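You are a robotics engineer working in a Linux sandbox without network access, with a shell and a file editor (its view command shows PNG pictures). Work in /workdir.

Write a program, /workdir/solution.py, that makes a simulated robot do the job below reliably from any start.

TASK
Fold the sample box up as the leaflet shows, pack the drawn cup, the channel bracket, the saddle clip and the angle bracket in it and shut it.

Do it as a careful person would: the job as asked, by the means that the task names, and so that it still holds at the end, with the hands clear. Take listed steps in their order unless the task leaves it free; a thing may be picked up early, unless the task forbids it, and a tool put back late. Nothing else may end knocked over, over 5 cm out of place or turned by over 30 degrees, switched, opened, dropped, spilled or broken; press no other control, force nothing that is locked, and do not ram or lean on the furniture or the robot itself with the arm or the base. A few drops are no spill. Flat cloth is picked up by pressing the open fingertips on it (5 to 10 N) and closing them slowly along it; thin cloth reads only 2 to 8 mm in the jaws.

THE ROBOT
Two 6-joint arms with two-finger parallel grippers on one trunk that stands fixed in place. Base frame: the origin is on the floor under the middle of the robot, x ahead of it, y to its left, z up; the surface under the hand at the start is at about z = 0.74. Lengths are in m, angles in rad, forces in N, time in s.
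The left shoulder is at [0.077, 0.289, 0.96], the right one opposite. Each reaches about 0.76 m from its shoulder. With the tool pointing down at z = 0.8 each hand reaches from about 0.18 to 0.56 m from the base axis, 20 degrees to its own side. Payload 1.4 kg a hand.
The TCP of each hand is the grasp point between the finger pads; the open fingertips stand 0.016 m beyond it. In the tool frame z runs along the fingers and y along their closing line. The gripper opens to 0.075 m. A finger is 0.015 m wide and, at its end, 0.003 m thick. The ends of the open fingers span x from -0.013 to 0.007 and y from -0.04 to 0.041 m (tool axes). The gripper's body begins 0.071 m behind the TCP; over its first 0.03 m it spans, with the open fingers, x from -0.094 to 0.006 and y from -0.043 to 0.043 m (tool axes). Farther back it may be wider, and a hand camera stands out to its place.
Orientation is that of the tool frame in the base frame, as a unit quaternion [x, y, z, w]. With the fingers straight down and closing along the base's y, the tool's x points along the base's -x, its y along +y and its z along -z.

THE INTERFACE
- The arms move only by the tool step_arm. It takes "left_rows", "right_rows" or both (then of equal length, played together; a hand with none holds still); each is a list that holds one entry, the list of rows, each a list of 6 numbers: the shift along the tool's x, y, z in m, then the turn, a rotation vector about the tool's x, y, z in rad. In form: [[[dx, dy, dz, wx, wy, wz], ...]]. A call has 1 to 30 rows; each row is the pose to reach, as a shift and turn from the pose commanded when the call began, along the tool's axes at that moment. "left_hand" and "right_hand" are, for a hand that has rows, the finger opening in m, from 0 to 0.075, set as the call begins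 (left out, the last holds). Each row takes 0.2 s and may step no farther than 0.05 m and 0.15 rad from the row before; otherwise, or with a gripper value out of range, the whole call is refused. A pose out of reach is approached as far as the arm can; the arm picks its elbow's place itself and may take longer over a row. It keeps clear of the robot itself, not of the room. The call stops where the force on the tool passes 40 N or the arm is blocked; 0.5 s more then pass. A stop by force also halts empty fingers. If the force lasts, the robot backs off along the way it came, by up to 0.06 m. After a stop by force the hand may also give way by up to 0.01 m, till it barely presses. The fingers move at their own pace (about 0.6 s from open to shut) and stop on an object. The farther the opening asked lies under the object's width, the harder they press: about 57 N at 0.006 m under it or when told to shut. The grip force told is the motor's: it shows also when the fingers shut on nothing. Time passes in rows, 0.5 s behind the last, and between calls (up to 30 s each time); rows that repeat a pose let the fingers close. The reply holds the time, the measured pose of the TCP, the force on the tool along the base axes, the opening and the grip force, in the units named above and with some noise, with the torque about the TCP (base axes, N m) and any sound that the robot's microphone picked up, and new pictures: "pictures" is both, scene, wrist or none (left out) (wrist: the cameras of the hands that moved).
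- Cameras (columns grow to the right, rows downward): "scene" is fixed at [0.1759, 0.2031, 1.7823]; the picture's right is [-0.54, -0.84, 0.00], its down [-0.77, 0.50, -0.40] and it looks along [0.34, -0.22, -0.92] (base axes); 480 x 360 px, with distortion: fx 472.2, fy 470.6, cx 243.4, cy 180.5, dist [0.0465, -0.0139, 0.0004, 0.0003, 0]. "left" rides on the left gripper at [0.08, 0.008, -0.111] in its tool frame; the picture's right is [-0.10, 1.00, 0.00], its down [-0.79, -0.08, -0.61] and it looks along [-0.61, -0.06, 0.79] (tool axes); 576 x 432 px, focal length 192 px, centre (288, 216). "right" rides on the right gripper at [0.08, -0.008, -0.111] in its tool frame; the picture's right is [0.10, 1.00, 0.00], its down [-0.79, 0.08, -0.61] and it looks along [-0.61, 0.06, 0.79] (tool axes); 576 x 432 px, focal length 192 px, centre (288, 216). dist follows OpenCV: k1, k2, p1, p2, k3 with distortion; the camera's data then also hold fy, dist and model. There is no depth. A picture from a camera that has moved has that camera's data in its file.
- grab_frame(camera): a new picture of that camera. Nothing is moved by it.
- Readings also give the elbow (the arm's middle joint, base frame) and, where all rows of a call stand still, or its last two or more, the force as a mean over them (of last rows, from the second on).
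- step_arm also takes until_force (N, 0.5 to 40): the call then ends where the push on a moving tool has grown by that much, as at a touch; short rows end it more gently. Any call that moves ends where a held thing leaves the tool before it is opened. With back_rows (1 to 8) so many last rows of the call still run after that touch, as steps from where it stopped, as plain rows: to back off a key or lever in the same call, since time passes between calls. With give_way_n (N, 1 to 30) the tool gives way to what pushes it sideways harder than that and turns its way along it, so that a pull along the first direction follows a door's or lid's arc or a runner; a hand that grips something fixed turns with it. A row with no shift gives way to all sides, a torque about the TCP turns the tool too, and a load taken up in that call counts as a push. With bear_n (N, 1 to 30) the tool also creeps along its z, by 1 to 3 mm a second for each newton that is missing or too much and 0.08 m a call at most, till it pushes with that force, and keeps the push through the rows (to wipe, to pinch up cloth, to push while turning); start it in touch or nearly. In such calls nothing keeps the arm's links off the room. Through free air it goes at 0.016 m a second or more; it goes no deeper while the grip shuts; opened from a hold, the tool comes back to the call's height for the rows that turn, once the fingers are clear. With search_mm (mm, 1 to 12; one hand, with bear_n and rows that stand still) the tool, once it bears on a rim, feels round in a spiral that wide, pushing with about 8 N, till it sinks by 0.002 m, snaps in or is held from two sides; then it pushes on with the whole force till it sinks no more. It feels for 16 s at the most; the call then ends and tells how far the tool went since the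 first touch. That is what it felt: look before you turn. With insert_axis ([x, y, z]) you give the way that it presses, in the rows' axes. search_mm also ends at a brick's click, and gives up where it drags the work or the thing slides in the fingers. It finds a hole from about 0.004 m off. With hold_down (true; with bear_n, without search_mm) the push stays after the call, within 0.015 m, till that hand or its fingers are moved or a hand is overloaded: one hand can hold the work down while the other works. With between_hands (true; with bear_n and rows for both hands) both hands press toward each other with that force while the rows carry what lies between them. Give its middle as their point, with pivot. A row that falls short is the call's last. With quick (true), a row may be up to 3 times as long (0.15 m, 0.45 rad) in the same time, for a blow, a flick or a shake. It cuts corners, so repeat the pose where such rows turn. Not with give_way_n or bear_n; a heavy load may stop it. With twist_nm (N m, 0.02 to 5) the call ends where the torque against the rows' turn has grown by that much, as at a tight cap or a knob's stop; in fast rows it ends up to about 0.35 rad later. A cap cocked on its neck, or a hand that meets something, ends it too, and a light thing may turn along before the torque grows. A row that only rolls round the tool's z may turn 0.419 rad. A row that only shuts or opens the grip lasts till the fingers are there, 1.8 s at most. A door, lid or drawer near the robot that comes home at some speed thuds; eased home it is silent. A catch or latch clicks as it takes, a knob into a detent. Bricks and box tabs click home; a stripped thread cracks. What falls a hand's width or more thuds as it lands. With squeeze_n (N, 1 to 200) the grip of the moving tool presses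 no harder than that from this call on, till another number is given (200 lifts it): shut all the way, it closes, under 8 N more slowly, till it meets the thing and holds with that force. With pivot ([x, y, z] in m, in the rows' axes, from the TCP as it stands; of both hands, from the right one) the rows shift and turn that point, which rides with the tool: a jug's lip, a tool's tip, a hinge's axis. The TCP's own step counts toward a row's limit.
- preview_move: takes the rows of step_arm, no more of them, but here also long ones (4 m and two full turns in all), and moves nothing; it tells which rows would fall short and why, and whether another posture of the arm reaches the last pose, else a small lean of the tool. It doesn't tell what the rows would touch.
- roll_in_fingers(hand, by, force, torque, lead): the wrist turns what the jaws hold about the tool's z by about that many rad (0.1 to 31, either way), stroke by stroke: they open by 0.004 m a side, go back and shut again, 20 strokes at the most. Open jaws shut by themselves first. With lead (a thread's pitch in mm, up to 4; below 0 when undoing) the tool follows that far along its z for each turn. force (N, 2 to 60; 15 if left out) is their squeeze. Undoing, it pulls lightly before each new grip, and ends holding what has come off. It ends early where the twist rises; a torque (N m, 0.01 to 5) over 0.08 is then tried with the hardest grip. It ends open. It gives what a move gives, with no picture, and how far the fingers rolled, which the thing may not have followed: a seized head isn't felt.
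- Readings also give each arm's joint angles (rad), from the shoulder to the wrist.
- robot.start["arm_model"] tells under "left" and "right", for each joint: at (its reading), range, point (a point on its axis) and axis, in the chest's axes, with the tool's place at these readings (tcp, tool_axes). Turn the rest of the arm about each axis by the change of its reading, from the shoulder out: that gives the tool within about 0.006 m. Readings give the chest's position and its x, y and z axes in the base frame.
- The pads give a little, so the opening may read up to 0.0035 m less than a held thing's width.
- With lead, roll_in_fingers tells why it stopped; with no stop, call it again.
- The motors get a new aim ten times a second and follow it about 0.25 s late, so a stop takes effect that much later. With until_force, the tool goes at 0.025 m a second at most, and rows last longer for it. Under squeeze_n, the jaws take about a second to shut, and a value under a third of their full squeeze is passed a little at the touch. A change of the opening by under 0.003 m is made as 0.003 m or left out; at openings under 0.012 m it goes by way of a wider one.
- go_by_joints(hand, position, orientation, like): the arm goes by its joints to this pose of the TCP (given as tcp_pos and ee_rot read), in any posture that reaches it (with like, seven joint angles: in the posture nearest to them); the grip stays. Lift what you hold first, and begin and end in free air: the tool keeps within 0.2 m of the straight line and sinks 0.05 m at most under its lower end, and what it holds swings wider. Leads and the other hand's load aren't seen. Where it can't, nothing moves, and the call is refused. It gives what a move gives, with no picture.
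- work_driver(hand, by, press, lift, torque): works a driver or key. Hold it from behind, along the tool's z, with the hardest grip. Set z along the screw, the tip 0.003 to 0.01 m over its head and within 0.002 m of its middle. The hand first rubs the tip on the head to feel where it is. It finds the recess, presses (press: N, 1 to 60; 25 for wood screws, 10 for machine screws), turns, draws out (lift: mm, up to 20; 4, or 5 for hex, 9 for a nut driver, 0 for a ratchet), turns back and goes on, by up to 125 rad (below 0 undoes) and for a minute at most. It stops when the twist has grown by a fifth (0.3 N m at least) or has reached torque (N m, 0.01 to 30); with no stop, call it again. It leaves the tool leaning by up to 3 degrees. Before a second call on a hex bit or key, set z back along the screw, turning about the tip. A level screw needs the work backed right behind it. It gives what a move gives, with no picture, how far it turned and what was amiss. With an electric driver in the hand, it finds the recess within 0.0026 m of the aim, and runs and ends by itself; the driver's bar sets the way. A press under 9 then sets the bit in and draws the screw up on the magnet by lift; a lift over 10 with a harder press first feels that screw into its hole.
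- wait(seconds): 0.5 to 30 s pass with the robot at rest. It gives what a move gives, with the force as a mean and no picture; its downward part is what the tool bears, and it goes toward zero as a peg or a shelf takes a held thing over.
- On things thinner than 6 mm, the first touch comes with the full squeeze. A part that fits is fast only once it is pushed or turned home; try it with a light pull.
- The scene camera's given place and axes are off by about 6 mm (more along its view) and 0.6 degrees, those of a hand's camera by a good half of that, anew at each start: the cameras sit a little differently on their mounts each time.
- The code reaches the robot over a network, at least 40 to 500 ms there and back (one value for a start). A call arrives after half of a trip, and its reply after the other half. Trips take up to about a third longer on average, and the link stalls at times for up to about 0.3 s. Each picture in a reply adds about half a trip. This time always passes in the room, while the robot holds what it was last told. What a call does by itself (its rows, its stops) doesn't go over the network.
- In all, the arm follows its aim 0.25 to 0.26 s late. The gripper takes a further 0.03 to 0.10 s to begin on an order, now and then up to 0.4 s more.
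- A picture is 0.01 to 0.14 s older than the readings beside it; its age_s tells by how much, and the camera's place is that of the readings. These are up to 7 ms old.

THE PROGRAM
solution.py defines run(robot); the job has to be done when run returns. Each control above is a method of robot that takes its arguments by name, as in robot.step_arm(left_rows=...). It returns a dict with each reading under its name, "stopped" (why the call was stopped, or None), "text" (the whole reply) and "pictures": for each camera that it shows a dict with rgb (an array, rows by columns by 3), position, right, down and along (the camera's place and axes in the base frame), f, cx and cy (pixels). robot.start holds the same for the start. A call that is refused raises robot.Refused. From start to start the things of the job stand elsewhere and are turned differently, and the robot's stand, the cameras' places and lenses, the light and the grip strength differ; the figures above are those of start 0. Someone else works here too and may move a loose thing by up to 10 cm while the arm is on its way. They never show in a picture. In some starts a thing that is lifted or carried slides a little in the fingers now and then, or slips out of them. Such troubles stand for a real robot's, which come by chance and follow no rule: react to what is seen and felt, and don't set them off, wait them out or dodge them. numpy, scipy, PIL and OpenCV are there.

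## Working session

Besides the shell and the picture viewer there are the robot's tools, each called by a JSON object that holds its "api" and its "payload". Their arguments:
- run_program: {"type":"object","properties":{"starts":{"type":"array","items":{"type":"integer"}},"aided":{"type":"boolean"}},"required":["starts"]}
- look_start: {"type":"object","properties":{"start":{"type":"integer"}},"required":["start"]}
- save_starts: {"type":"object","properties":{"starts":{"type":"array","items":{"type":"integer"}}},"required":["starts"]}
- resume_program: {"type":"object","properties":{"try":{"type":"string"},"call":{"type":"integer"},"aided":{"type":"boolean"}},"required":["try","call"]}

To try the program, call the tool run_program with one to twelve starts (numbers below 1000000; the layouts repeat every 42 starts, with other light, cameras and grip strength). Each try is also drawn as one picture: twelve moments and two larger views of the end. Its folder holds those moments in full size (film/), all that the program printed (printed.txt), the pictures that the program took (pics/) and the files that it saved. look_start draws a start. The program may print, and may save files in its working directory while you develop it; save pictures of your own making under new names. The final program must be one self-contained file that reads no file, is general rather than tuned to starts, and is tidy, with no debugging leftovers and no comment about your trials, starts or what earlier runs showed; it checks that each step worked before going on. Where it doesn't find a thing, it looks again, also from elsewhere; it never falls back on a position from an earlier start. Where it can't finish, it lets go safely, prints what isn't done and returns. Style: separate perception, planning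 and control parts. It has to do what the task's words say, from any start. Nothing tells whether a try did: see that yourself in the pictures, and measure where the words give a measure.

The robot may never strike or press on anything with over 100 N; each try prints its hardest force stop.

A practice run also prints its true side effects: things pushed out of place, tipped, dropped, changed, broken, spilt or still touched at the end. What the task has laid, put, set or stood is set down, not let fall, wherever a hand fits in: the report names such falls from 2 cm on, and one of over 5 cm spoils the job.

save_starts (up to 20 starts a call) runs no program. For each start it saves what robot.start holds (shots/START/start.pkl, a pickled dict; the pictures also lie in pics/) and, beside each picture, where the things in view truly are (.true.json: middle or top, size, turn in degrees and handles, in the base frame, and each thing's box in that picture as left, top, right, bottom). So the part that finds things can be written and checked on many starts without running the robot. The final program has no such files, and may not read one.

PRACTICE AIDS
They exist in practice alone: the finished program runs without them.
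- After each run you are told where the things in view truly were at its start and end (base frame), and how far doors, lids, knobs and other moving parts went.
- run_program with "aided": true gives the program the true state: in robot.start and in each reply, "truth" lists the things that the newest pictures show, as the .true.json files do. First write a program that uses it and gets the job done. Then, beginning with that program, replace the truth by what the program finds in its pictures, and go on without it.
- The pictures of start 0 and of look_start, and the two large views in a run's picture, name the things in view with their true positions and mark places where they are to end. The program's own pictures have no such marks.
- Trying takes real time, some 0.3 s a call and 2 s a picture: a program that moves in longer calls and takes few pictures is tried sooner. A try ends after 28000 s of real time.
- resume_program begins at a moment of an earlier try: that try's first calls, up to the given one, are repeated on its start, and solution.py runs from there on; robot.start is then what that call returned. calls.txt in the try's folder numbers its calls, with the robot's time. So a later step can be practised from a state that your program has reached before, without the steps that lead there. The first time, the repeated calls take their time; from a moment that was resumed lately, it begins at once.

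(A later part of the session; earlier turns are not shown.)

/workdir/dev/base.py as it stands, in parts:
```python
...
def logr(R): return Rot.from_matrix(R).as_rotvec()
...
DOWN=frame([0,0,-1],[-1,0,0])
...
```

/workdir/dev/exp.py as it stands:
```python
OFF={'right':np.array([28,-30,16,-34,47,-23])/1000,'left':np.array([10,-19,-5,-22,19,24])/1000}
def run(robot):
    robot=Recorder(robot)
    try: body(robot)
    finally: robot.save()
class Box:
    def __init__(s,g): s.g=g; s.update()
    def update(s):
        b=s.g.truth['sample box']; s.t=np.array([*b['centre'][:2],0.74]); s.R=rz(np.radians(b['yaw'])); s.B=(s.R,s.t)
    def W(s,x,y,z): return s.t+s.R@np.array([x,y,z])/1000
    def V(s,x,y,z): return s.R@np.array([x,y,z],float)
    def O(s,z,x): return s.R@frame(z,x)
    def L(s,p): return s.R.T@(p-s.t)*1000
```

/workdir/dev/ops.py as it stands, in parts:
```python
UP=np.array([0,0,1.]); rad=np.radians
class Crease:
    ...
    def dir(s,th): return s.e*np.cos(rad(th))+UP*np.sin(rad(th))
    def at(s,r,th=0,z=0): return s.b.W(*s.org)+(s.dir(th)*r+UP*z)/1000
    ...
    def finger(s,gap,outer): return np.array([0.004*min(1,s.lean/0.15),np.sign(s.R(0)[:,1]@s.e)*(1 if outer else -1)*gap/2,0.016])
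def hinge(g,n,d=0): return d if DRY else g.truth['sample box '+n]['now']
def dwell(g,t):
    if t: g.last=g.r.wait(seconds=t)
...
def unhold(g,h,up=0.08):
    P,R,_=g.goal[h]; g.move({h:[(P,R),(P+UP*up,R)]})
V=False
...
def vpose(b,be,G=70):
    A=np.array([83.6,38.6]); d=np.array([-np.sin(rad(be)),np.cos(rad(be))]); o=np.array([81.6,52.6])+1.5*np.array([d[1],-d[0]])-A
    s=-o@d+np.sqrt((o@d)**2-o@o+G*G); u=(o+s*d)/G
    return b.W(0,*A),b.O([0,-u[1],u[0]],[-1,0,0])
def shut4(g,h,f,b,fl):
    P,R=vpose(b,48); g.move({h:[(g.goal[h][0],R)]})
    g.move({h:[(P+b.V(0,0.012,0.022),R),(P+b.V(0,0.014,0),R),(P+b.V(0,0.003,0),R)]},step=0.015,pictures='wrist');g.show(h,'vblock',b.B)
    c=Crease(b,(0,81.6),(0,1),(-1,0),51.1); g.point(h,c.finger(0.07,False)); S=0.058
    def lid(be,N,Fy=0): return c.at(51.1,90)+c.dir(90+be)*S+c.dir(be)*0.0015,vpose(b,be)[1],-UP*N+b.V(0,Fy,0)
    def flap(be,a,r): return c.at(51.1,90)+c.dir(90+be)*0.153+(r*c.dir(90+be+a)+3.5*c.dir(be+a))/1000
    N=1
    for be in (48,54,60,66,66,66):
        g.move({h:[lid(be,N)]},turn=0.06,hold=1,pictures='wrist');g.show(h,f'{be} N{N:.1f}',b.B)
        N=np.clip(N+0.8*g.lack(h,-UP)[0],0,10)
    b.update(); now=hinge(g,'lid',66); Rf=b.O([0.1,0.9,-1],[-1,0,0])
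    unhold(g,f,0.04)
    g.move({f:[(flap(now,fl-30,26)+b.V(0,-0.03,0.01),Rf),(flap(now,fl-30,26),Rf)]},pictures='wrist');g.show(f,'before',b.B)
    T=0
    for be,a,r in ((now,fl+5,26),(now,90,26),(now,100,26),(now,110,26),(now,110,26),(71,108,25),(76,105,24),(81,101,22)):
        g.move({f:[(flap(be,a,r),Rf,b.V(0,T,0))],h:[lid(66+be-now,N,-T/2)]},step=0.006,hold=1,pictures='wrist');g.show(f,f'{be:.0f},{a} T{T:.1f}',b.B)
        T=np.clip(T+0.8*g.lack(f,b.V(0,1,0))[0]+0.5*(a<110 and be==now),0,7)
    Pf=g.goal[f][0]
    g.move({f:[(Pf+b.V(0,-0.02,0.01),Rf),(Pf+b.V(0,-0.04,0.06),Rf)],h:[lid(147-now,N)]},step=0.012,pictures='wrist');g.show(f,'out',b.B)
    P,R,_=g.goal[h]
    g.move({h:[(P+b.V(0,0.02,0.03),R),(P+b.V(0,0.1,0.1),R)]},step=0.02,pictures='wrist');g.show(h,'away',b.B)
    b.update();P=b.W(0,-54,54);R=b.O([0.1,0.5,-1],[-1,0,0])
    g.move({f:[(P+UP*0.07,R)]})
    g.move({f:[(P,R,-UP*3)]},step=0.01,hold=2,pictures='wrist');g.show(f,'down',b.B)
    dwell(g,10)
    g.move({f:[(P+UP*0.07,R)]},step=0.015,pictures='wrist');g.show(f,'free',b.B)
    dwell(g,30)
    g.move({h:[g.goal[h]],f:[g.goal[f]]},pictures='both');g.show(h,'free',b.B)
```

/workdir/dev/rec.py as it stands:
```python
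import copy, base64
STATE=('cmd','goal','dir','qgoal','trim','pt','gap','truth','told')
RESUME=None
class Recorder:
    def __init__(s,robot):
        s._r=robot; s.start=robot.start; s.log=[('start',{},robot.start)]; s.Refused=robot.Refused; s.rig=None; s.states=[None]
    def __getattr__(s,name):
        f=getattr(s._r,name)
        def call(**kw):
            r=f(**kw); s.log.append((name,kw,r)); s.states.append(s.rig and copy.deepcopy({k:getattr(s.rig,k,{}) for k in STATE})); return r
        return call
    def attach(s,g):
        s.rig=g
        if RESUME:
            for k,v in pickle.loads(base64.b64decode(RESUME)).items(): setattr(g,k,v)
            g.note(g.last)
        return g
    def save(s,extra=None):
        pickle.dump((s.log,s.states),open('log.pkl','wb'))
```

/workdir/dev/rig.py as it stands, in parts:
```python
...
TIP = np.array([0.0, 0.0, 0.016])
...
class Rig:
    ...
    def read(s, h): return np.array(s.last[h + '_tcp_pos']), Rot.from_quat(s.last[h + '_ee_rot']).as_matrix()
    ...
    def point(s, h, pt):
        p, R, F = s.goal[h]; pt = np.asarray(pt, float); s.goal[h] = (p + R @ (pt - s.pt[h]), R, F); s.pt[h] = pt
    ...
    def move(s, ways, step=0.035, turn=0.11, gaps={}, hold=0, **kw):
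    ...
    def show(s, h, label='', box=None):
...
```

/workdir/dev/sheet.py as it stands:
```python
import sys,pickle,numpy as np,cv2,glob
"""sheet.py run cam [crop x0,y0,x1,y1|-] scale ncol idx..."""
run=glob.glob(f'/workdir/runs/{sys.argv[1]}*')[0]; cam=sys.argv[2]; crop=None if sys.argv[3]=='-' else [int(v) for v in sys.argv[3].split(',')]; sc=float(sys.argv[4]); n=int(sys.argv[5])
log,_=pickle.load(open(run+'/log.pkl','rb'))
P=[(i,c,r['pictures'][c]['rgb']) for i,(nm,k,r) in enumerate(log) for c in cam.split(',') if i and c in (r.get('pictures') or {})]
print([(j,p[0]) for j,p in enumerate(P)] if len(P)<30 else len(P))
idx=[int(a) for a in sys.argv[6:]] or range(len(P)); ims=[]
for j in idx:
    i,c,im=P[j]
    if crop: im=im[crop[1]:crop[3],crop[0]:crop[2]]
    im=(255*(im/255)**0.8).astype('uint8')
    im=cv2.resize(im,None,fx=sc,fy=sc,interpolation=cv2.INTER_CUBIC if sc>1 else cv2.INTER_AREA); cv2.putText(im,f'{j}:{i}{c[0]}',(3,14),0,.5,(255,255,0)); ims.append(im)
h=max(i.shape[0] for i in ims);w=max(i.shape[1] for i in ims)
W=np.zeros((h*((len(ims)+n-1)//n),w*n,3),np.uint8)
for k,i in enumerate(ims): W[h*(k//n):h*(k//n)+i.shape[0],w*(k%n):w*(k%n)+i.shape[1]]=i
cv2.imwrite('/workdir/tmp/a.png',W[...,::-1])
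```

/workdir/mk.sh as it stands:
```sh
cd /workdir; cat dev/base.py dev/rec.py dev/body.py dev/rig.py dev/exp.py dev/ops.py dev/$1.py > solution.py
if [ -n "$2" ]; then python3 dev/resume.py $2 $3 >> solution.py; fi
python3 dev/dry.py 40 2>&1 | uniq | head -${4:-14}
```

View /workdir/tmp/a.png

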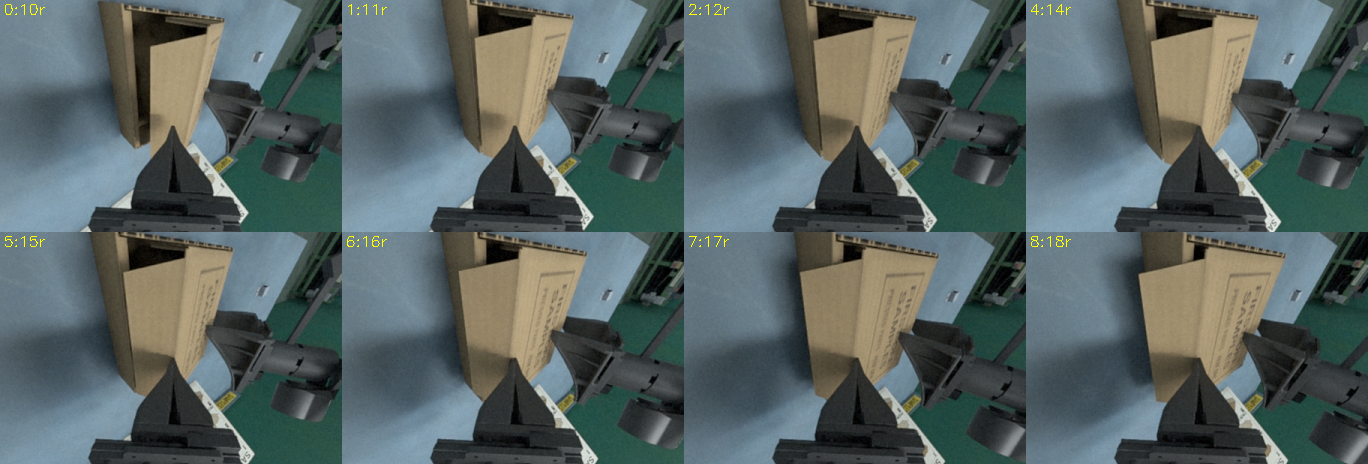

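```bash
cd /workdir; python3 - <<'P'
s=open('dev/ops.py').read()
s=s.replace("""    b.update(); now=hinge(g,'lid',66); Rf""","""    for i in range(4):
        now=hinge(g,'lid',66)
        if now>62.5: break
        N+=0.8;g.move({h:[lid(66,N)]},hold=1,pictures='wrist');g.show(h,f'N{N:.1f}',b.B)
    now=hinge(g,'lid',66); Rf""")
s=s.replace("""g.move({f:[(flap(be,a,r),Rf,b.V(0,T,0))],h:[lid(66+be-now,N,-T/2)]},step""","""g.move({f:[(flap(be,a,r),Rf,b.V(0,T,0))],**({h:[lid(66+be-now,N)]} if be!=now else {})},step""")
s=s.replace("""b.V(0,-0.04,0.06),Rf)],h:[lid(147-now,N)]}""","""b.V(0,-0.04,0.06),Rf)]}""")
open('dev/ops.py','w').write(s)
P
sh mk.sh e14 038 30 12
```

```text
vblock 48 N1.0 54 N0.5 60 N1.0 66 N1.2 66 N0.0 66 N0.0 before 66,74 T0.0 66,90 T0.5 66,100 T0.6 66,110 T0.6 66,110 T0.1 71,108 T0.0 76,105 T0.6 81,101 T0.5 out away down free free 
```

{"api": "resume_program", "payload": {"try": "runs/038_start40", "call": 360, "aided": true}}

```text
start 40: the program ran to its end; ended at 775 s after 28 calls; force stops 0; side effects: none; picture: runs/041_start40/film.png
truly, at the start (base frame, m): sample box middle [0.407, -0.031, 0.741], turned -6.0 degrees; drawn cup middle [0.383, -0.358, 0.749], turned 87.0 degrees; sample box inside top [0.407, -0.029, 0.743], turned -6.0 degrees; channel bracket middle [0.32, -0.323, 0.749], turned 113.0 degrees; saddle clip middle [0.374, 0.359, 0.749], turned -81.0 degrees; angle bracket middle [0.492, 0.403, 0.749], turned 139.0 degrees; sample box left front ear middle [0.284, -0.126, 0.741], turned to -0.0 degrees (shut 90.0, open 0.0); sample box front wall middle [0.395, -0.137, 0.741], turned to -0.0 degrees (shut 90.0, open 0.0); sample box left side middle [0.295, -0.019, 0.741], turned to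 0.0 degrees (shut 90.0, open 0.0); sample box wall top middle [0.392, -0.166, 0.741], turned to -0.0 degrees (shut 90.0, open 0.0); sample box inner wall middle [0.389, -0.194, 0.741], turned to -0.0 degrees (shut 90.0, open 0.0); sample box left back ear middle [0.307, 0.087, 0.741], turned to 0.0 degrees (shut 90.0, open 0.0); sample box left lid wing middle [0.328, 0.191, 0.741], turned to 0.0 degrees (shut 90.0, open 0.0); sample box right front ear middle [0.507, -0.149, 0.741], turned to -0.0 degrees (shut 90.0, open 0.0); sample box back wall middle [0.418, 0.076, 0.741], turned to -0.0 degrees (shut 90.0, open 0.0); sample box right side middle [0.518, -0.042, 0.741], turned to 0.0 degrees (shut 90.0, open 0.0)
truly, at the end (base frame, m): sample box middle [0.385, -0.045, 0.741], turned -1.0 degrees; drawn cup middle [0.383, -0.358, 0.749], turned 87.0 degrees; sample box inside top [0.385, -0.044, 0.743], turned -1.0 degrees; channel bracket middle [0.32, -0.323, 0.749], turned 113.0 degrees; saddle clip middle [0.374, 0.359, 0.749], turned -81.0 degrees; angle bracket middle [0.492, 0.403, 0.749], turned 139.0 degrees; sample box lid middle [0.386, 0.058, 0.857], turned to 47.2 degrees (shut 90.0, open 0.0); sample box wall top middle [0.384, -0.124, 0.793], turned to 90.4 degrees (shut 90.0, open 0.0); sample box lid flap middle [0.386, 0.027, 0.938], turned to 66.2 degrees (shut 90.0, open 0.0); sample box inner wall middle [0.384, -0.12, 0.767], turned to 88.8 degrees (shut 90.0, open 0.0); sample box front wall middle [0.384, -0.127, 0.767], turned to 89.4 degrees (shut 90.0, open 0.0); sample box right lid wing middle [0.464, 0.037, 0.857], turned to 101.6 degrees (shut 90.0, open 0.0); sample box left lid wing middle [0.304, 0.039, 0.857], turned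 to 90.6 degrees (shut 90.0, open 0.0); sample box right side middle [0.472, -0.046, 0.767], turned to 89.3 degrees (shut 90.0, open 0.0); sample box left side middle [0.299, -0.044, 0.767], turned to 90.2 degrees (shut 90.0, open 0.0); sample box back wall middle [0.386, 0.053, 0.761], turned to 50.9 degrees (shut 90.0, open 0.0)
truly, parts that move: sample box left front ear turns from 90 (shut) to 0 (open) degrees: -0 at the start, -0 to 89.6 on the way, 89.6 at the end; sample box front wall turns from 90 (shut) to 0 (open) degrees: -0 at the start, -0 to 89.4 on the way, 89.4 at the end; sample box left side turns from 90 (shut) to 0 (open) degrees: 0 at the start, 0 to 90.2 on the way, 90.2 at the end; sample box wall top turns from 90 (shut) to 0 (open) degrees: -0 at the start, -0 to 90.4 on the way, 90.4 at the end; sample box inner wall turns from 90 (shut) to 0 (open) degrees: -0 at the start, -0 to 88.8 on the way, 88.8 at the end; sample box left back ear turns from 90 (shut) to 0 (open) degrees: 0 at the start, 0 to 90 on the way, 89.5 at the end; sample box left lid wing turns from 90 (shut) to 0 (open) degrees: 0 at the start, 0 to 90.6 on the way, 90.6 at the end; sample box right front ear turns from 90 (shut) to 0 (open) degrees: -0 at the start, -0 to -0 on the way, -0 at the end
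vblock l t701 tip 3,86,43 err 3,-0,4 gap 69.5 0 l=37 rbe=90 (0.39, -0.033, 0.742, 0.0, 0)
48 N1.0 l t702 tip 4,41,93 err 4,2,1 gap 69.8 0 l=41 (0.389, -0.034, 0.741, 1.0, 0)
54 N1.1 l t703 tip 4,38,90 err 4,2,2 gap 69.8 0 l=47 
60 N1.4 l t704 tip 4,34,86 err 4,2,3 gap 69.8 0 l=52 
66 N1.9 l t706 tip 4,31,81 err 4,2,3 gap 69.8 0 l=58 
66 N2.4 l t707 tip 3,31,79 err 3,1,2 gap 69.8 1 l=59 
66 N2.7 l t708 tip 3,31,79 err 3,1,2 gap 69.8 1  
N3.8 l t709 tip 3,32,75 err 3,3,-2 gap 69.8 0 l=62 (0.389, -0.033, 0.741, 1.0, 0)
N4.6 l t710 tip 3,34,71 err 3,4,-7 gap 69.8 0 l=66 
before r t713 tip 2,-84,110 err 2,0,-0 gap 0.0 43  
66,74 T0.0 r t714 tip -1,-78,95 err -1,-0,-1 gap 0.0 43  
66,90 T0.6 r t716 tip -1,-75,90 err -1,-2,-1 gap 0.0 42 l=69 lf=71 
66,100 T1.7 r t716 tip -1,-70,88 err -1,-2,-1 gap 0.0 43 bw=88 lf=83 
66,110 T2.7 r t718 tip -2,-63,87 err -2,1,-2 gap 0.0 42 bw=86 l=77 (0.389, -0.03, 0.741, 0.0, 0)
66,110 T2.4 r t719 tip -2,-63,87 err -2,1,-2 gap 0.0 43  (0.388, -0.03, 0.741, 0.0, 0)
71,108 T2.2 r t720 tip -2,-65,82 err -2,2,5 gap 0.0 43 l=78 lf=80 (0.388, -0.029, 0.741, 0.0, 0)
76,105 T1.5 r t722 tip -0,-66,77 err -0,4,11 gap 0.0 43  
81,101 T0.5 r t723 tip 1,-71,69 err 1,1,14 gap 0.0 42 lf=78 
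out r t725 tip 0,-111,116 err 0,1,2 gap 0.0 43 bw=90 l=81 lf=66 
away l t727 tip 1,124,163 err 1,-1,-1 gap 69.5 0 bw=51 l=47 (0.385, -0.045, 0.741, -1.0, 0)
down r t731 tip -6,-60,45 err -6,-6,-9 gap 0.0 43  
free r t743 tip 2,-55,123 err 2,-1,-1 gap 0.0 43  
free l t775 tip 9,137,166 err 2,-0,3 gap 69.5 0
```

```bash
cd /workdir; python3 - <<'P'
s=open('dev/ops.py').read()
s=s[:s.index('def shut4')]+'''def shut4(g,h,f,b,fl):
    P,R=vpose(b,50); g.move({h:[(g.goal[h][0],R)]})
    g.move({h:[(P+b.V(0,0.012,0.022),R),(P+b.V(0,0.014,0),R),(P+b.V(0,0.002,0),R)]},step=0.015)
    P,R=vpose(b,62);g.move({h:[(P,R,-UP*2)]},turn=0.06,pictures='wrist');g.show(h,'vblock',b.B)
    unhold(g,f,0.15);b.update()
    c=Crease(b,(0,81.6),(0,1),(-1,0),51.1,lean=12); g.point(f,c.finger(0.065,True))
    def pose(be,s,tau,F=(0,0,0),up=0): return c.at(51.1,90,up)+c.dir(90+be)*s/1000+c.dir(be)*0.0015,c.R(tau),b.V(*F)
    g.move({f:[pose(52,138,0,up=45)]},gaps={f:0.065},pictures='wrist');g.show(f,'above',b.B)
    g.move({f:[pose(52,138,0),pose(60,138,0,(0,0,-.5)),pose(66,136,0,(0,0,-1))]},step=0.012,pictures='wrist');g.show(f,'66',b.B)
    for w in ((66,112,0,(0,0.5,-1)),(66,98,1,(0,2,-1.5)),(67,85,3,(0,4,-1.5)),(70,84,3,(0,4.5,-1.5)),(74,85,3,(0,4.5,-1.5)),(80,88,3,(0,4,-2)),(82,104,0,(0,0,-2))):
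        g.move({f:[pose(*w)],h:[(P,R,b.V(0,-w[3][1]*0.6,-1))]},step=0.008,hold=1,pictures='wrist');g.show(f,str(w[:2]),b.B)
    g.move({f:[pose(82,108,0,up=50)]},step=0.015,pictures='wrist');g.show(f,'up',b.B)
    g.move({h:[(P+b.V(0,0.05,0.05),R),(P+b.V(0,0.1,0.1),R)]},pictures='wrist');g.show(h,'away',b.B)
    g.point(f,TIP);b.update()
    g.move({f:[pose(90,135,15,up=70)]},gaps={f:0.0})
    g.move({f:[pose(90,135,15,(0,0,-3))]},step=0.01,hold=2,pictures='wrist');g.show(f,'down',b.B)
    dwell(g,10)
    g.move({f:[pose(90,135,15,up=70)]},step=0.015,pictures='wrist');g.show(f,'free',b.B)
    dwell(g,30)
    g.move({h:[g.goal[h]],f:[g.goal[f]]},pictures='both');g.show(h,'free',b.B)
'''
open('dev/ops.py','w').write(s)
P
sh mk.sh e14 038 30 12
```

```text
vblock above 66 (66, 112) (66, 98) !! near 1 3 0.023 shelf 0.112
(67, 85) !! near 0 2 0.023 shelf 0.111
(70, 84) !! near 0 2 0.025 shelf 0.109
(74, 85) !! near 0 3 0.027 shelf 0.106
(80, 88) (82, 104) up away down free free 
```

{"api": "resume_program", "payload": {"try": "runs/038_start40", "call": 360, "aided": true}}

```text
start 40: the program ran to its end; ended at 769 s after 21 calls; force stops 0; side effects: none; picture: runs/042_start40/film.png
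truly, at the start (base frame, m): sample box middle [0.407, -0.031, 0.741], turned -6.0 degrees; drawn cup middle [0.383, -0.358, 0.749], turned 87.0 degrees; sample box inside top [0.407, -0.029, 0.743], turned -6.0 degrees; channel bracket middle [0.32, -0.323, 0.749], turned 113.0 degrees; saddle clip middle [0.374, 0.359, 0.749], turned -81.0 degrees; angle bracket middle [0.492, 0.403, 0.749], turned 139.0 degrees; sample box left front ear middle [0.284, -0.126, 0.741], turned to -0.0 degrees (shut 90.0, open 0.0); sample box front wall middle [0.395, -0.137, 0.741], turned to -0.0 degrees (shut 90.0, open 0.0); sample box left side middle [0.295, -0.019, 0.741], turned to 0.0 degrees (shut 90.0, open 0.0); sample box wall top middle [0.392, -0.166, 0.741], turned to -0.0 degrees (shut 90.0, open 0.0); sample box inner wall middle [0.389, -0.194, 0.741], turned to -0.0 degrees (shut 90.0, open 0.0); sample box left back ear middle [0.307, 0.087, 0.741], turned to 0.0 degrees (shut 90.0, open 0.0); sample box left lid wing middle [0.328, 0.191, 0.741], turned to 0.0 degrees (shut 90.0, open 0.0); sample box right front ear middle [0.507, -0.149, 0.741], turned to -0.0 degrees (shut 90.0, open 0.0); sample box back wall middle [0.418, 0.076, 0.741], turned to -0.0 degrees (shut 90.0, open 0.0); sample box right side middle [0.518, -0.042, 0.741], turned to 0.0 degrees (shut 90.0, open 0.0)
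truly, at the end (base frame, m): sample box middle [0.389, -0.026, 0.741], turned -1.0 degrees; drawn cup middle [0.383, -0.358, 0.749], turned 87.0 degrees; sample box inside top [0.389, -0.024, 0.743], turned -1.0 degrees; channel bracket middle [0.32, -0.323, 0.749], turned 113.0 degrees; angle bracket middle [0.492, 0.403, 0.749], turned 139.0 degrees; sample box lid middle [0.39, 0.077, 0.856], turned to 50.7 degrees (shut 90.0, open 0.0); sample box lid flap middle [0.39, 0.044, 0.938], turned to 60.1 degrees (shut 90.0, open 0.0); sample box wall top middle [0.388, -0.104, 0.793], turned to 89.6 degrees (shut 90.0, open 0.0); sample box inner wall middle [0.388, -0.1, 0.767], turned to 89.6 degrees (shut 90.0, open 0.0); sample box front wall middle [0.388, -0.107, 0.767], turned to 89.4 degrees (shut 90.0, open 0.0); sample box right lid wing middle [0.468, 0.056, 0.856], turned to 101.6 degrees (shut 90.0, open 0.0); sample box left lid wing middle [0.308, 0.058, 0.855], turned to 90.6 degrees (shut 90.0, open 0.0); sample box right side middle [0.476, -0.027, 0.767], turned to 89.2 degrees (shut 90.0, open 0.0); sample box back wall middle [0.39, 0.073, 0.761], turned to 49.0 degrees (shut 90.0, open 0.0); sample box left side middle [0.303, -0.025, 0.767], turned to 90.2 degrees (shut 90.0, open 0.0); sample box right back ear middle [0.448, 0.054, 0.767], turned to 86.4 degrees (shut 90.0, open 0.0)
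truly, parts that move: sample box left front ear turns from 90 (shut) to 0 (open) degrees: -0 at the start, -0 to 89.6 on the way, 89.6 at the end; sample box front wall turns from 90 (shut) to 0 (open) degrees: -0 at the start, -0 to 89.5 on the way, 89.4 at the end; sample box left side turns from 90 (shut) to 0 (open) degrees: 0 at the start, 0 to 90.2 on the way, 90.2 at the end; sample box wall top turns from 90 (shut) to 0 (open) degrees: -0 at the start, -0 to 90.4 on the way, 89.6 at the end; sample box inner wall turns from 90 (shut) to 0 (open) degrees: -0 at the start, -0 to 89.6 on the way, 89.6 at the end; sample box left back ear turns from 90 (shut) to 0 (open) degrees: 0 at the start, 0 to 90 on the way, 89.5 at the end; sample box left lid wing turns from 90 (shut) to 0 (open) degrees: 0 at the start, 0 to 90.6 on the way, 90.6 at the end; sample box right front ear turns from 90 (shut) to 0 (open) degrees: -0 at the start, -0 to -0 on the way, -0 at the end
vblock l t702 tip 2,86,41 err 2,2,2 gap 69.8 1 l=54 rbe=90 (0.391, -0.034, 0.741, 0.0, 0)
above r t706 tip 0,-26,183 err 0,-0,-0 gap 64.8 0  
66 r t709 tip -1,-41,108 err -1,1,-1 gap 64.8 0 l=64 
(66, 112) r t710 tip 1,-19,99 err 1,1,-0 gap 64.8 0  (0.392, -0.03, 0.741, 0.0, 0)
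(66, 98) r t711 tip 0,-4,94 err 0,4,-0 gap 65.2 1 l=66 lf=82 (0.392, -0.029, 0.741, 0.0, 0)
(67, 85) r t713 tip -1,10,88 err -1,6,1 gap 65.2 1 l=67 lf=112 
(70, 84) r t714 tip -1,10,84 err -1,7,1 gap 65.2 1 l=69 lf=115 
(74, 85) r t715 tip -1,9,80 err -1,9,3 gap 65.2 1 l=70 
(80, 88) r t716 tip -1,8,76 err -1,12,7 gap 65.5 3 bw=89 l=74 
(82, 104) r t718 tip 3,-7,76 err 3,15,8 gap 65.5 4 bw=90 lf=111 (0.393, -0.037, 0.741, 0.0, 0)
up r t719 tip -0,-22,120 err -0,3,1 gap 64.8 0 bw=83 l=60 lf=72 (0.391, -0.049, 0.741, 0.0, 0)
away l t721 tip 2,183,139 err -1,-2,1 gap 69.5 0  
down r t726 tip -3,-59,58 err -3,-5,4 gap 0.0 43 bw=87 iw=90 l=86 lf=50 wt=90 (0.389, -0.026, 0.741, -1.0, 0)
free r t738 tip 1,-56,123 err 1,-3,-1 gap 0.0 44 bw=56 l=54 lf=60 
free l t769 tip 4,199,142 err 2,-1,4 gap 69.5 0 bw=49 l=51 rbe=86
```

```bash
cd /workdir; python3 dev/sheet.py 042 left,right - 0.8 3 9 10 13 14 15 16;python3 - <<'P'
import pickle
exec(open('dev/base.py').read())
log,st=pickle.load(open('runs/042_start40/log.pkl','rb'))
for i,(n,k,r) in enumerate(log[:15]):
    T={t['name'][11:]:t for t in r.get('truth') or []}
    if i>5: print(i,r['clock'],np.array(r['left_tcp_pos'])*1000,r['left_grasp_force'],np.array(r['right_tcp_pos'])*1000,[(k,T[k]['now']) for k in ('lid','lid flap','back wall','right lid wing','left lid wing') if k in T])
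P
```

```text
[(0, 3), (1, 5), (2, 6), (3, 7), (4, 7), (5, 8), (6, 8), (7, 9), (8, 9), (9, 10), (10, 10), (11, 11), (12, 11), (13, 12), (14, 12), (15, 13), (16, 13), (17, 14), (18, 15), (19, 17), (20, 19), (21, 21), (22, 21)]
6 708.6 [399.3  39.  815.2] 0.1 [ 392.8 -108.8  867.1] [('lid', 64.1), ('lid flap', 68.1), ('back wall', 90.5), ('left lid wing', 90.6)]
7 710.1 [397.8  37.  815.2] 0.1 [394.5 -87.  857.9] [('lid', 64.8), ('lid flap', 68.1), ('back wall', 90.5), ('left lid wing', 90.6)]
8 711.4 [398.1  35.6 815.6] 0.4 [394.3 -72.  851.5] [('lid', 65.5), ('lid flap', 81.8), ('back wall', 89.8), ('left lid wing', 90.6)]
9 712.8 [398.1  35.3 815.8] 0.6 [393.8 -59.1 844.6] [('lid', 67.1), ('lid flap', 111.9), ('back wall', 89.7), ('left lid wing', 90.6)]
10 713.9 [398.   35.2 815.8] 1.2 [393.5 -58.7 840. ] [('lid', 69.0), ('lid flap', 114.7), ('back wall', 89.5), ('left lid wing', 90.6)]
11 715.0 [398.1  35.2 815.8] 0.5 [394.1 -59.9 836.7] [('lid', 70.5), ('lid flap', 114.1), ('back wall', 89.4), ('left lid wing', 90.6)]
12 716.3 [398.2  35.5 815.7] 1.1 [394.4 -61.9 831.5] [('lid', 73.8), ('lid flap', 113.5), ('back wall', 89.0), ('left lid wing', 90.6)]
13 717.9 [398.   36.7 815.2] 0.2 [397.1 -75.3 832.8] [('lid', 72.4), ('lid flap', 110.7), ('back wall', 90.5), ('left lid wing', 90.6)]
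14 719.4 [398.   36.7 815.2] 0.1 [393.5 -90.3 878.5] [('lid', 60.3), ('lid flap', 71.8), ('back wall', 83.4), ('left lid wing', 90.6)]
```

View /workdir/tmp/a.png

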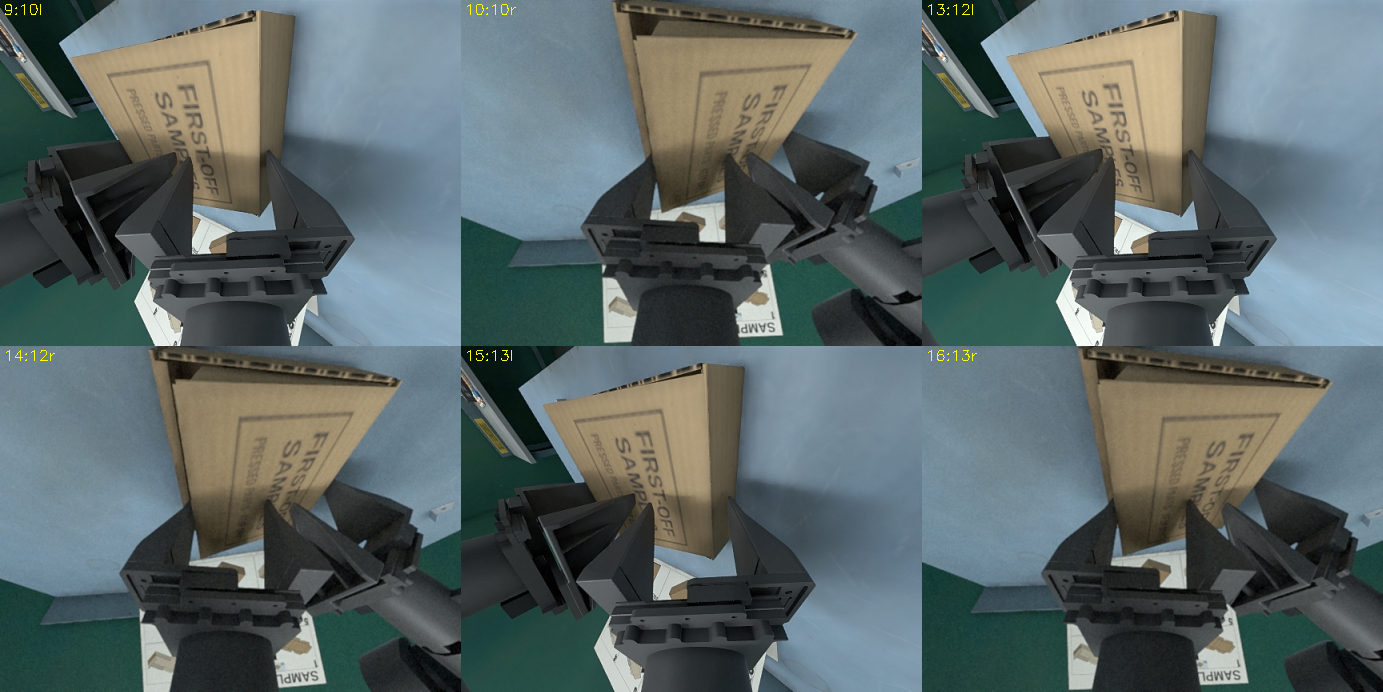

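```bash
cd /workdir; python3 - <<'P'
s=open('dev/ops.py').read()
s=s.replace("c.finger(0.065,True))","c.finger(0.06,True))").replace("gaps={f:0.065}","gaps={f:0.06}")
s=s.replace("((66,112,0,(0,0.5,-1)),(66,98,1,(0,2,-1.5)),(67,85,3,(0,4,-1.5)),(70,84,3,(0,4.5,-1.5)),(74,85,3,(0,4.5,-1.5)),(80,88,3,(0,4,-2)),(82,104,0,(0,0,-2)))","((66,116,0,(0,0.5,-1)),(66,102,1,(0,1.5,-1.5)),(67,91,2,(0,2.5,-2)),(71,91,-2,(0,2.5,-2)),(76,91,-7,(0,2,-2.5)),(83,91,-13,(0,1,-2.5)))")
s=s.replace("""    g.move({f:[pose(82,108,0,up=50)]},step""","""    g.pt[f]=c.finger(0.075,True)
    g.move({f:[pose(84,91,-13,(0,0,-2.5))]},gaps={f:0.075},hold=2,pictures='wrist');g.show(f,'open',b.B)
    g.move({f:[pose(84,96,-5,up=20),pose(84,108,0,up=50)]},step""")
open('dev/ops.py','w').write(s)
P
sh mk.sh e14 038 30 12
```

```text
vblock above 66 (66, 116) (66, 102) !! near 1 3 0.029 shelf 0.113
(67, 91) !! near 0 2 0.028 shelf 0.112
(71, 91) !! near 0 2 0.023 shelf 0.11
(76, 91) !! near 1 3 0.014 shelf 0.107
(83, 91) !! near 0 3 0.013 shelf 0.107
open !! near 0 5 0.024 shelf 0.109
up away down free free 
```

```bash
cd /workdir; python3 - <<'P'
s=open('dev/ops.py').read()
s=s.replace("    for w in ((66,116,0","    P,R=vpose(b,42)\n    for w in ((66,116,0")
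open('dev/ops.py','w').write(s)
P
sh mk.sh e14 038 30 12
```

```text
vblock above 66 (66, 116) (66, 102) (67, 91) (71, 91) (76, 91) !! near 1 3 0.028 shelf 0.107
(83, 91) !! near 0 3 0.027 shelf 0.107
open up away down free free 
```

{"api": "resume_program", "payload": {"try": "runs/038_start40", "call": 360, "aided": true}}

```text
start 40: the program ran to its end; ended at 769 s after 21 calls; force stops 0; side effects: sample box flap is still touched; picture: runs/043_start40/film.png
truly, at the start (base frame, m): sample box middle [0.407, -0.031, 0.741], turned -6.0 degrees; drawn cup middle [0.383, -0.358, 0.749], turned 87.0 degrees; sample box inside top [0.407, -0.029, 0.743], turned -6.0 degrees; channel bracket middle [0.32, -0.323, 0.749], turned 113.0 degrees; saddle clip middle [0.374, 0.359, 0.749], turned -81.0 degrees; angle bracket middle [0.492, 0.403, 0.749], turned 139.0 degrees; sample box left front ear middle [0.284, -0.126, 0.741], turned to -0.0 degrees (shut 90.0, open 0.0); sample box front wall middle [0.395, -0.137, 0.741], turned to -0.0 degrees (shut 90.0, open 0.0); sample box left side middle [0.295, -0.019, 0.741], turned to 0.0 degrees (shut 90.0, open 0.0); sample box wall top middle [0.392, -0.166, 0.741], turned to -0.0 degrees (shut 90.0, open 0.0); sample box inner wall middle [0.389, -0.194, 0.741], turned to -0.0 degrees (shut 90.0, open 0.0); sample box left back ear middle [0.307, 0.087, 0.741], turned to 0.0 degrees (shut 90.0, open 0.0); sample box left lid wing middle [0.328, 0.191, 0.741], turned to 0.0 degrees (shut 90.0, open 0.0); sample box right front ear middle [0.507, -0.149, 0.741], turned to -0.0 degrees (shut 90.0, open 0.0); sample box back wall middle [0.418, 0.076, 0.741], turned to -0.0 degrees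 (shut 90.0, open 0.0); sample box right side middle [0.518, -0.042, 0.741], turned to 0.0 degrees (shut 90.0, open 0.0)
truly, at the end (base frame, m): sample box middle [0.389, -0.024, 0.741], turned -1.0 degrees; drawn cup middle [0.383, -0.358, 0.749], turned 87.0 degrees; channel bracket middle [0.32, -0.323, 0.749], turned 113.0 degrees; saddle clip middle [0.374, 0.359, 0.749], turned -81.0 degrees; angle bracket middle [0.492, 0.403, 0.749], turned 139.0 degrees; sample box lid flap middle [0.387, -0.079, 0.874], turned to 56.8 degrees (shut 90.0, open 0.0); sample box wall top middle [0.387, -0.102, 0.793], turned to 90.1 degrees (shut 90.0, open 0.0); sample box lid middle [0.389, 0.002, 0.837], turned to 61.7 degrees (shut 90.0, open 0.0); sample box inner wall middle [0.387, -0.098, 0.767], turned to 89.1 degrees (shut 90.0, open 0.0); sample box front wall middle [0.387, -0.106, 0.767], turned to 89.4 degrees (shut 90.0, open 0.0); sample box left lid wing middle [0.307, -0.01, 0.823], turned to 90.6 degrees (shut 90.0, open 0.0); sample box right side middle [0.475, -0.026, 0.767], turned to 89.2 degrees (shut 90.0, open 0.0); sample box left side middle [0.302, -0.022, 0.767], turned to 90.2 degrees (shut 90.0, open 0.0); sample box back wall middle [0.39, 0.061, 0.767], turned to 82.5 degrees (shut 90.0, open 0.0); sample box left back ear middle [0.332, 0.056, 0.767], turned to 89.5 degrees (shut 90.0, open 0.0); leaflet middle [0.764, -0.049, 0.873], turned -76.0 degrees
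truly, parts that move: sample box left front ear turns from 90 (shut) to 0 (open) degrees: -0 at the start, -0 to 89.6 on the way, 89.6 at the end; sample box front wall turns from 90 (shut) to 0 (open) degrees: -0 at the start, -0 to 89.5 on the way, 89.4 at the end; sample box left side turns from 90 (shut) to 0 (open) degrees: 0 at the start, 0 to 90.2 on the way, 90.2 at the end; sample box wall top turns from 90 (shut) to 0 (open) degrees: -0 at the start, -0 to 90.4 on the way, 90.1 at the end; sample box inner wall turns from 90 (shut) to 0 (open) degrees: -0 at the start, -0 to 89.1 on the way, 89.1 at the end; sample box left back ear turns from 90 (shut) to 0 (open) degrees: 0 at the start, 0 to 90.1 on the way, 89.5 at the end; sample box left lid wing turns from 90 (shut) to 0 (open) degrees: 0 at the start, 0 to 90.6 on the way, 90.6 at the end; sample box right front ear turns from 90 (shut) to 0 (open) degrees: -0 at the start, -0 to -0 on the way, -0 at the end
vblock l t702 tip 1,86,40 err 1,2,1 gap 69.8 1 l=55 rbe=90 (0.391, -0.033, 0.741, 0.0, 0)
above r t706 tip 0,-26,183 err 0,0,-0 gap 59.8 0  (0.391, -0.034, 0.741, 0.0, 0)
66 r t708 tip -1,-42,107 err -1,0,-2 gap 59.8 0 l=64 (0.391, -0.033, 0.741, 0.0, 0)
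(66, 116) r t710 tip 1,-22,102 err 1,2,1 gap 59.8 0  (0.391, -0.032, 0.741, 0.0, 0)
(66, 102) r t711 tip 1,-9,95 err 1,2,-0 gap 60.1 1 lf=80 (0.391, -0.029, 0.741, 0.0, 0)
(67, 91) r t713 tip 0,-2,89 err 0,-0,-0 gap 60.1 1 bw=86 l=72 lf=91 
(71, 91) r t714 tip 1,-2,86 err 1,2,2 gap 60.1 1 l=74 lf=89 
(76, 91) r t715 tip 1,-4,78 err 1,2,2 gap 60.1 1 l=78 lf=81 
(83, 91) r t716 tip 2,-7,65 err 2,1,-1 gap 59.8 0 bw=88 l=85 lf=55 (0.391, -0.028, 0.741, 0.0, 0)
open r t718 tip 3,-7,62 err 3,2,-2 gap 74.9 0 bw=90 lf=50 
up r t719 tip 1,-24,117 err 1,2,1 gap 74.9 0 bw=83 l=63 lf=58 (0.39, -0.044, 0.741, 0.0, 0)
away l t721 tip -1,185,138 err -1,1,-1 gap 69.5 0  
down r t725 tip -3,-59,59 err -3,-5,5 gap 0.0 41 bw=87 iw=89 l=88 lf=37 wt=90 (0.388, -0.025, 0.741, -1.0, 0)
free r t737 tip 2,-55,125 err 2,-2,1 gap 0.0 41 bw=83 l=62 lf=56 (0.389, -0.024, 0.741, -1.0, 0)
free l t768 tip 3,196,141 err 2,2,2 gap 69.5 0
```

```bash
cd /workdir; python3 - <<'P'
s=open('dev/ops.py').read()
s=s.replace("(66,102,1,(0,1.5,-1.5)),(67,91,2,(0,2.5,-2)),(71,91,-2,(0,2.5,-2)),(76,91,-7,(0,2,-2.5)),(83,91,-13,(0,1,-2.5)))","(66,100,1,(0,2,-1.5)),(66,86,3,(0,4,-2)),(71,86,-2,(0,4,-2)),(76,86,-7,(0,4,-2.5)),(83,86,-13,(0,3,-2.5)))")
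s=s.replace("pose(84,91,-13,(0,0,-2.5))]},gaps={f:0.075}","pose(84,88,-13,(0,0,-2.5))],h:[(P,R)]},gaps={f:0.075}").replace("-w[3][1]*0.6,-1)","-w[3][1]*0.9,0)")
open('dev/ops.py','w').write(s)
P
sh mk.sh e14 038 30 12
```

```text
vblock above 66 (66, 116) (66, 100) (66, 86) (71, 86) (76, 86) !! near 1 3 0.024 shelf 0.107
(83, 86) !! near 0 3 0.025 shelf 0.107
open up away down free free 
```

{"api": "resume_program", "payload": {"try": "runs/038_start40", "call": 360, "aided": true}}

```text
start 40: the program ran to its end; ended at 769 s after 21 calls; force stops 0; side effects: sample box flap is still touched; picture: runs/044_start40/film.png
truly, at the start (base frame, m): sample box middle [0.407, -0.031, 0.741], turned -6.0 degrees; drawn cup middle [0.383, -0.358, 0.749], turned 87.0 degrees; sample box inside top [0.407, -0.029, 0.743], turned -6.0 degrees; channel bracket middle [0.32, -0.323, 0.749], turned 113.0 degrees; saddle clip middle [0.374, 0.359, 0.749], turned -81.0 degrees; angle bracket middle [0.492, 0.403, 0.749], turned 139.0 degrees; sample box left front ear middle [0.284, -0.126, 0.741], turned to -0.0 degrees (shut 90.0, open 0.0); sample box front wall middle [0.395, -0.137, 0.741], turned to -0.0 degrees (shut 90.0, open 0.0); sample box left side middle [0.295, -0.019, 0.741], turned to 0.0 degrees (shut 90.0, open 0.0); sample box wall top middle [0.392, -0.166, 0.741], turned to -0.0 degrees (shut 90.0, open 0.0); sample box inner wall middle [0.389, -0.194, 0.741], turned to -0.0 degrees (shut 90.0, open 0.0); sample box left back ear middle [0.307, 0.087, 0.741], turned to 0.0 degrees (shut 90.0, open 0.0); sample box left lid wing middle [0.328, 0.191, 0.741], turned to 0.0 degrees (shut 90.0, open 0.0); sample box right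 front ear middle [0.507, -0.149, 0.741], turned to -0.0 degrees (shut 90.0, open 0.0); sample box back wall middle [0.418, 0.076, 0.741], turned to -0.0 degrees (shut 90.0, open 0.0); sample box right side middle [0.518, -0.042, 0.741], turned to 0.0 degrees (shut 90.0, open 0.0)
truly, at the end (base frame, m): sample box middle [0.382, -0.043, 0.741], turned -1.0 degrees; drawn cup middle [0.383, -0.358, 0.749], turned 87.0 degrees; channel bracket middle [0.32, -0.323, 0.749], turned 113.0 degrees; saddle clip middle [0.374, 0.359, 0.749], turned -81.0 degrees; angle bracket middle [0.492, 0.403, 0.749], turned 139.0 degrees; sample box lid flap middle [0.381, -0.109, 0.867], turned to 36.4 degrees (shut 90.0, open 0.0); sample box wall top middle [0.381, -0.122, 0.793], turned to 90.3 degrees (shut 90.0, open 0.0); sample box lid middle [0.382, -0.022, 0.831], turned to 66.1 degrees (shut 90.0, open 0.0); sample box inner wall middle [0.381, -0.118, 0.767], turned to 88.9 degrees (shut 90.0, open 0.0); sample box front wall middle [0.381, -0.125, 0.767], turned to 89.4 degrees (shut 90.0, open 0.0); sample box left lid wing middle [0.3, -0.034, 0.815], turned to 90.6 degrees (shut 90.0, open 0.0); sample box left side middle [0.295, -0.042, 0.767], turned to 90.2 degrees (shut 90.0, open 0.0); sample box back wall middle [0.383, 0.041, 0.767], turned to 83.8 degrees (shut 90.0, open 0.0); sample box left back ear middle [0.325, 0.036, 0.767], turned to 89.4 degrees (shut 90.0, open 0.0); leaflet middle [0.764, -0.049, 0.873], turned -76.0 degrees
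truly, parts that move: sample box left front ear turns from 90 (shut) to 0 (open) degrees: -0 at the start, -0 to 89.6 on the way, 89.6 at the end; sample box front wall turns from 90 (shut) to 0 (open) degrees: -0 at the start, -0 to 89.4 on the way, 89.4 at the end; sample box left side turns from 90 (shut) to 0 (open) degrees: 0 at the start, 0 to 90.2 on the way, 90.2 at the end; sample box wall top turns from 90 (shut) to 0 (open) degrees: -0 at the start, -0 to 90.4 on the way, 90.3 at the end; sample box inner wall turns from 90 (shut) to 0 (open) degrees: -0 at the start, -0 to 88.9 on the way, 88.9 at the end; sample box left back ear turns from 90 (shut) to 0 (open) degrees: 0 at the start, 0 to 90 on the way, 89.4 at the end; sample box left lid wing turns from 90 (shut) to 0 (open) degrees: 0 at the start, 0 to 90.6 on the way, 90.6 at the end; sample box right front ear turns from 90 (shut) to 0 (open) degrees: -0 at the start, -0 to -0 on the way, -0 at the end
vblock l t702 tip 1,87,40 err 1,4,1 gap 69.8 1 l=54 rbe=90 (0.39, -0.033, 0.741, 0.0, 0)
above r t706 tip 0,-26,183 err 0,-0,-0 gap 59.8 0  (0.391, -0.034, 0.741, 0.0, 0)
66 r t709 tip -1,-41,109 err -1,1,0 gap 59.8 0 l=64 
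(66, 116) r t710 tip 2,-21,102 err 2,3,0 gap 59.8 0  (0.391, -0.033, 0.741, 0.0, 0)
(66, 100) r t711 tip 1,-8,94 err 1,1,-0 gap 60.1 0 l=66 lf=88 
(66, 86) r t713 tip 0,4,89 err 0,1,-0 gap 60.1 2 bw=88 l=69 lf=115 
(71, 86) r t714 tip 1,6,89 err 1,5,7 gap 60.1 2 bw=86 lf=114 
(76, 86) r t715 tip 2,8,90 err 2,9,15 gap 60.5 4  
(83, 86) r t716 tip 2,9,92 err 2,13,27 gap 61.6 8 lf=110 (0.392, -0.033, 0.743, 0.0, 1)
open r t718 tip 2,-2,72 err 2,4,9 gap 74.9 0 bw=90 l=75 lf=69 (0.389, -0.035, 0.741, 0.0, 0)
up r t719 tip 0,-23,116 err 0,2,1 gap 74.9 0 bw=82 l=61 (0.387, -0.058, 0.741, 0.0, 0)
away l t721 tip -1,182,138 err -1,-1,-0 gap 69.5 0  
down r t725 tip -2,-57,58 err -2,-3,4 gap 0.0 42 bw=87 l=90 lf=16 (0.382, -0.043, 0.741, -1.0, 0)
free r t738 tip 1,-55,124 err 1,-2,-0 gap 0.0 42 bw=84 l=67 lf=36 
free l t769 tip 5,207,142 err 1,-1,3 gap 69.5 0
```

```bash
cd /workdir; python3 - <<'P'
import pickle
exec(open('dev/base.py').read())
log,st=pickle.load(open('runs/044_start40/log.pkl','rb'))
print(log[12][2]['text'][:900])
for i,(n,k,r) in enumerate(log[:14]):
    if i>7: print(i,np.array(r['left_tcp_pos'])*1000,r['left_ft_force'],np.array(r['right_tcp_pos'])*1000,r['right_ft_force'],r['right_torque'],np.degrees(logr(Rot.from_quat(r['right_ee_rot']).as_matrix()@DOWN.T)).round(),np.degrees(logr(st[i]['cmd']['right'][1]@DOWN.T)).round())
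P
python3 dev/sheet.py 044 left,right - 1.2 2 13 14 >/dev/null
```

```text
clock: 716.2
left_tcp_pos: [0.3929, 0.0471, 0.8169]
left_ee_rot: [0.0, 0.88, -0.476, -0.008]
left_ft_force: [-0.8, 4.6, 0.9]
left_torque: [0.15, -0.02, -0.04]
left_finger_gap: 0.0698
left_grasp_force: 0.8
left_joint angles: [0.291, 0.719, 0.0, 1.902, 0.127, 0.635, 0.492]
left_elbow: [0.2461, 0.2441, 1.1589]
right_tcp_pos: [0.396, -0.0543, 0.8543]
right_ee_rot: [0.014, 0.994, -0.062, 0.087]
right_ft_force: [-3.4, -6.9, 11.9]
right_torque: [0.88, 0.1, 0.12]
right_finger_gap: 0.0616
right_grasp_force: 8.4
right_joint angles: [0.648, 0.705, 0.0, 1.358, 1.016, 1.775, 0.668]
right_elbow: [0.2122, -0.185, 1.1609]
left joints allow a turn about the tool's z of: [2.618, -1.571]
right joints allow a turn about the tool's z of: [1.222, -2.793]
chest position: [-0.0003, 0.0001, 0.9601]
chest axes: [[1.0, 0.0, 0.0002], [0.0, 1.0, 0.0], [-0.0002, 0.0, 1.0]]
8 [393.4  45.1 818.4] [-0.1, 1.0, 0.8] [395.  -73.6 852.4] [-2.9, -3.3, 1.1] [-0.09, 0.07, 0.04] [  3. -10.  -3.] [  5. -10.  -3.]
9 [391.9  44.5 817.5] [-1.9, 1.8, 1.8] [394.6 -61.9 845.9] [0.2, -3.9, 2.9] [-0.17, 0.04, 0.05] [  5. -10.  -3.] [  9. -10.  -3.]
10 [392.3  45.6 817.4] [-1.8, 3.9, 1.0] [395.3 -59.4 847.5] [-2.8, -5.8, 3.6] [0.17, -0.05, 0.0] [  1. -10.  -2.] [  3. -10.  -3.]
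11 [392.3  46.3 817.4] [-1.8, 2.6, 1.5] [395.7 -57.  850.3] [-2.9, -7.4, 7.2] [0.47, 0.04, 0.1] [ -2. -10.  -2.] [ -1. -10.  -2.]
12 [392.9  47.1 816.9] [-0.8, 4.6, 0.9] [396.  -54.3 854.3] [-3.4, -6.9, 11.9] [0.88, 0.1, 0.12] [ -7. -10.  -2.] [ -8. -10.  -2.]
13 [393.4  47.9 816.4] [-0.3, -0.1, -0.2] [395.4 -70.9 837.4] [-1.0, 0.2, 1.9] [0.02, 0.03, 0.0] [-11. -10.  -1.] [-12. -10.  -1.]
```

View /workdir/tmp/a.png

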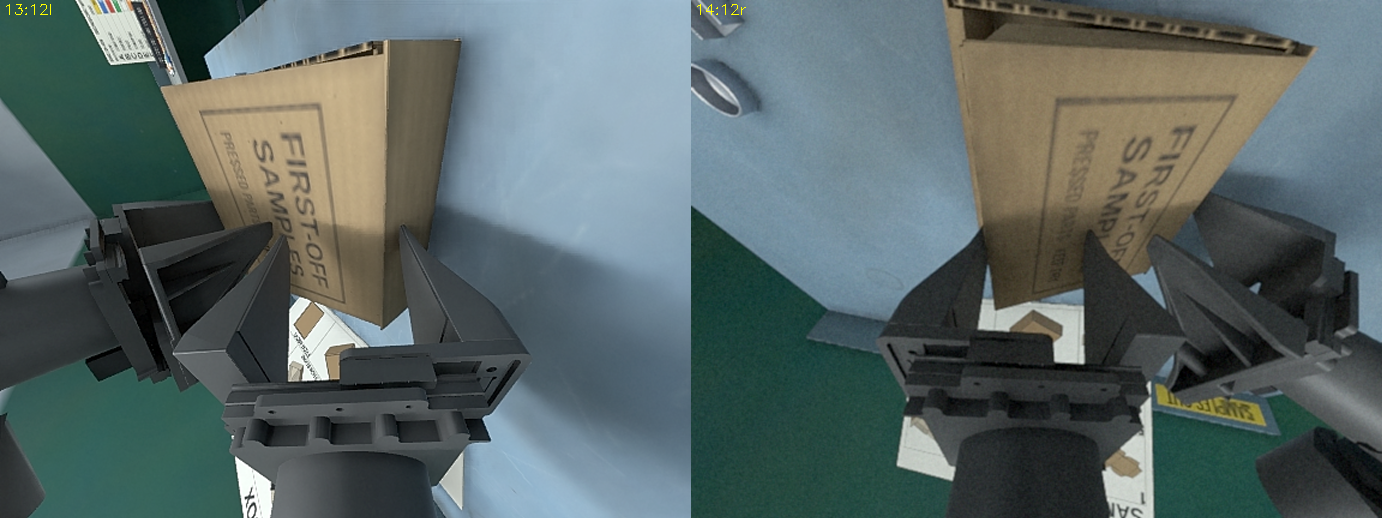

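```bash
cd /workdir; python3 - <<'P'
s=open('dev/ops.py').read()
s=s.replace("(66,100,1,(0,2,-1.5)),(66,86,3,(0,4,-2)),(71,86,-2,(0,4,-2)),(76,86,-7,(0,4,-2.5)),(83,86,-13,(0,3,-2.5)))","(66,100,0,(0,2,-1.5)),(66,87,0,(0,4,-2)),(71,87,4,(0,4,-2)),(76,87,8,(0,4,-2.5)),(80,87,11,(0,3,-2.5)))")
s=s.replace("pose(84,88,-13,(0,0,-2.5))],h:[(P,R)]},gaps={f:0.075},hold=2,pictures='wrist');g.show(f,'open',b.B)","pose(80,88,8,(0,0,-2.5))],h:[(P,R)]},gaps={f:0.075},hold=2,pictures='wrist');g.show(f,'open',b.B)\n    g.move({f:[pose(84,90,0,(0,0,-3)),pose(90,90,-8,(0,0,-4))]},hold=2,pictures='wrist');g.show(f,'flat',b.B)")
s=s.replace("pose(84,96,-5,up=20),pose(84,108,0,up=50)","pose(90,92,-8,up=20),pose(90,108,0,up=65)")
open('dev/ops.py','w').write(s)
P
sh mk.sh e14 038 30 12
```

```text
vblock above 66 (66, 116) (66, 100) (66, 87) (71, 87) (76, 87) (80, 87) open !! near 3 6 0.027 shelf 0.104
flat up away down free free 
```

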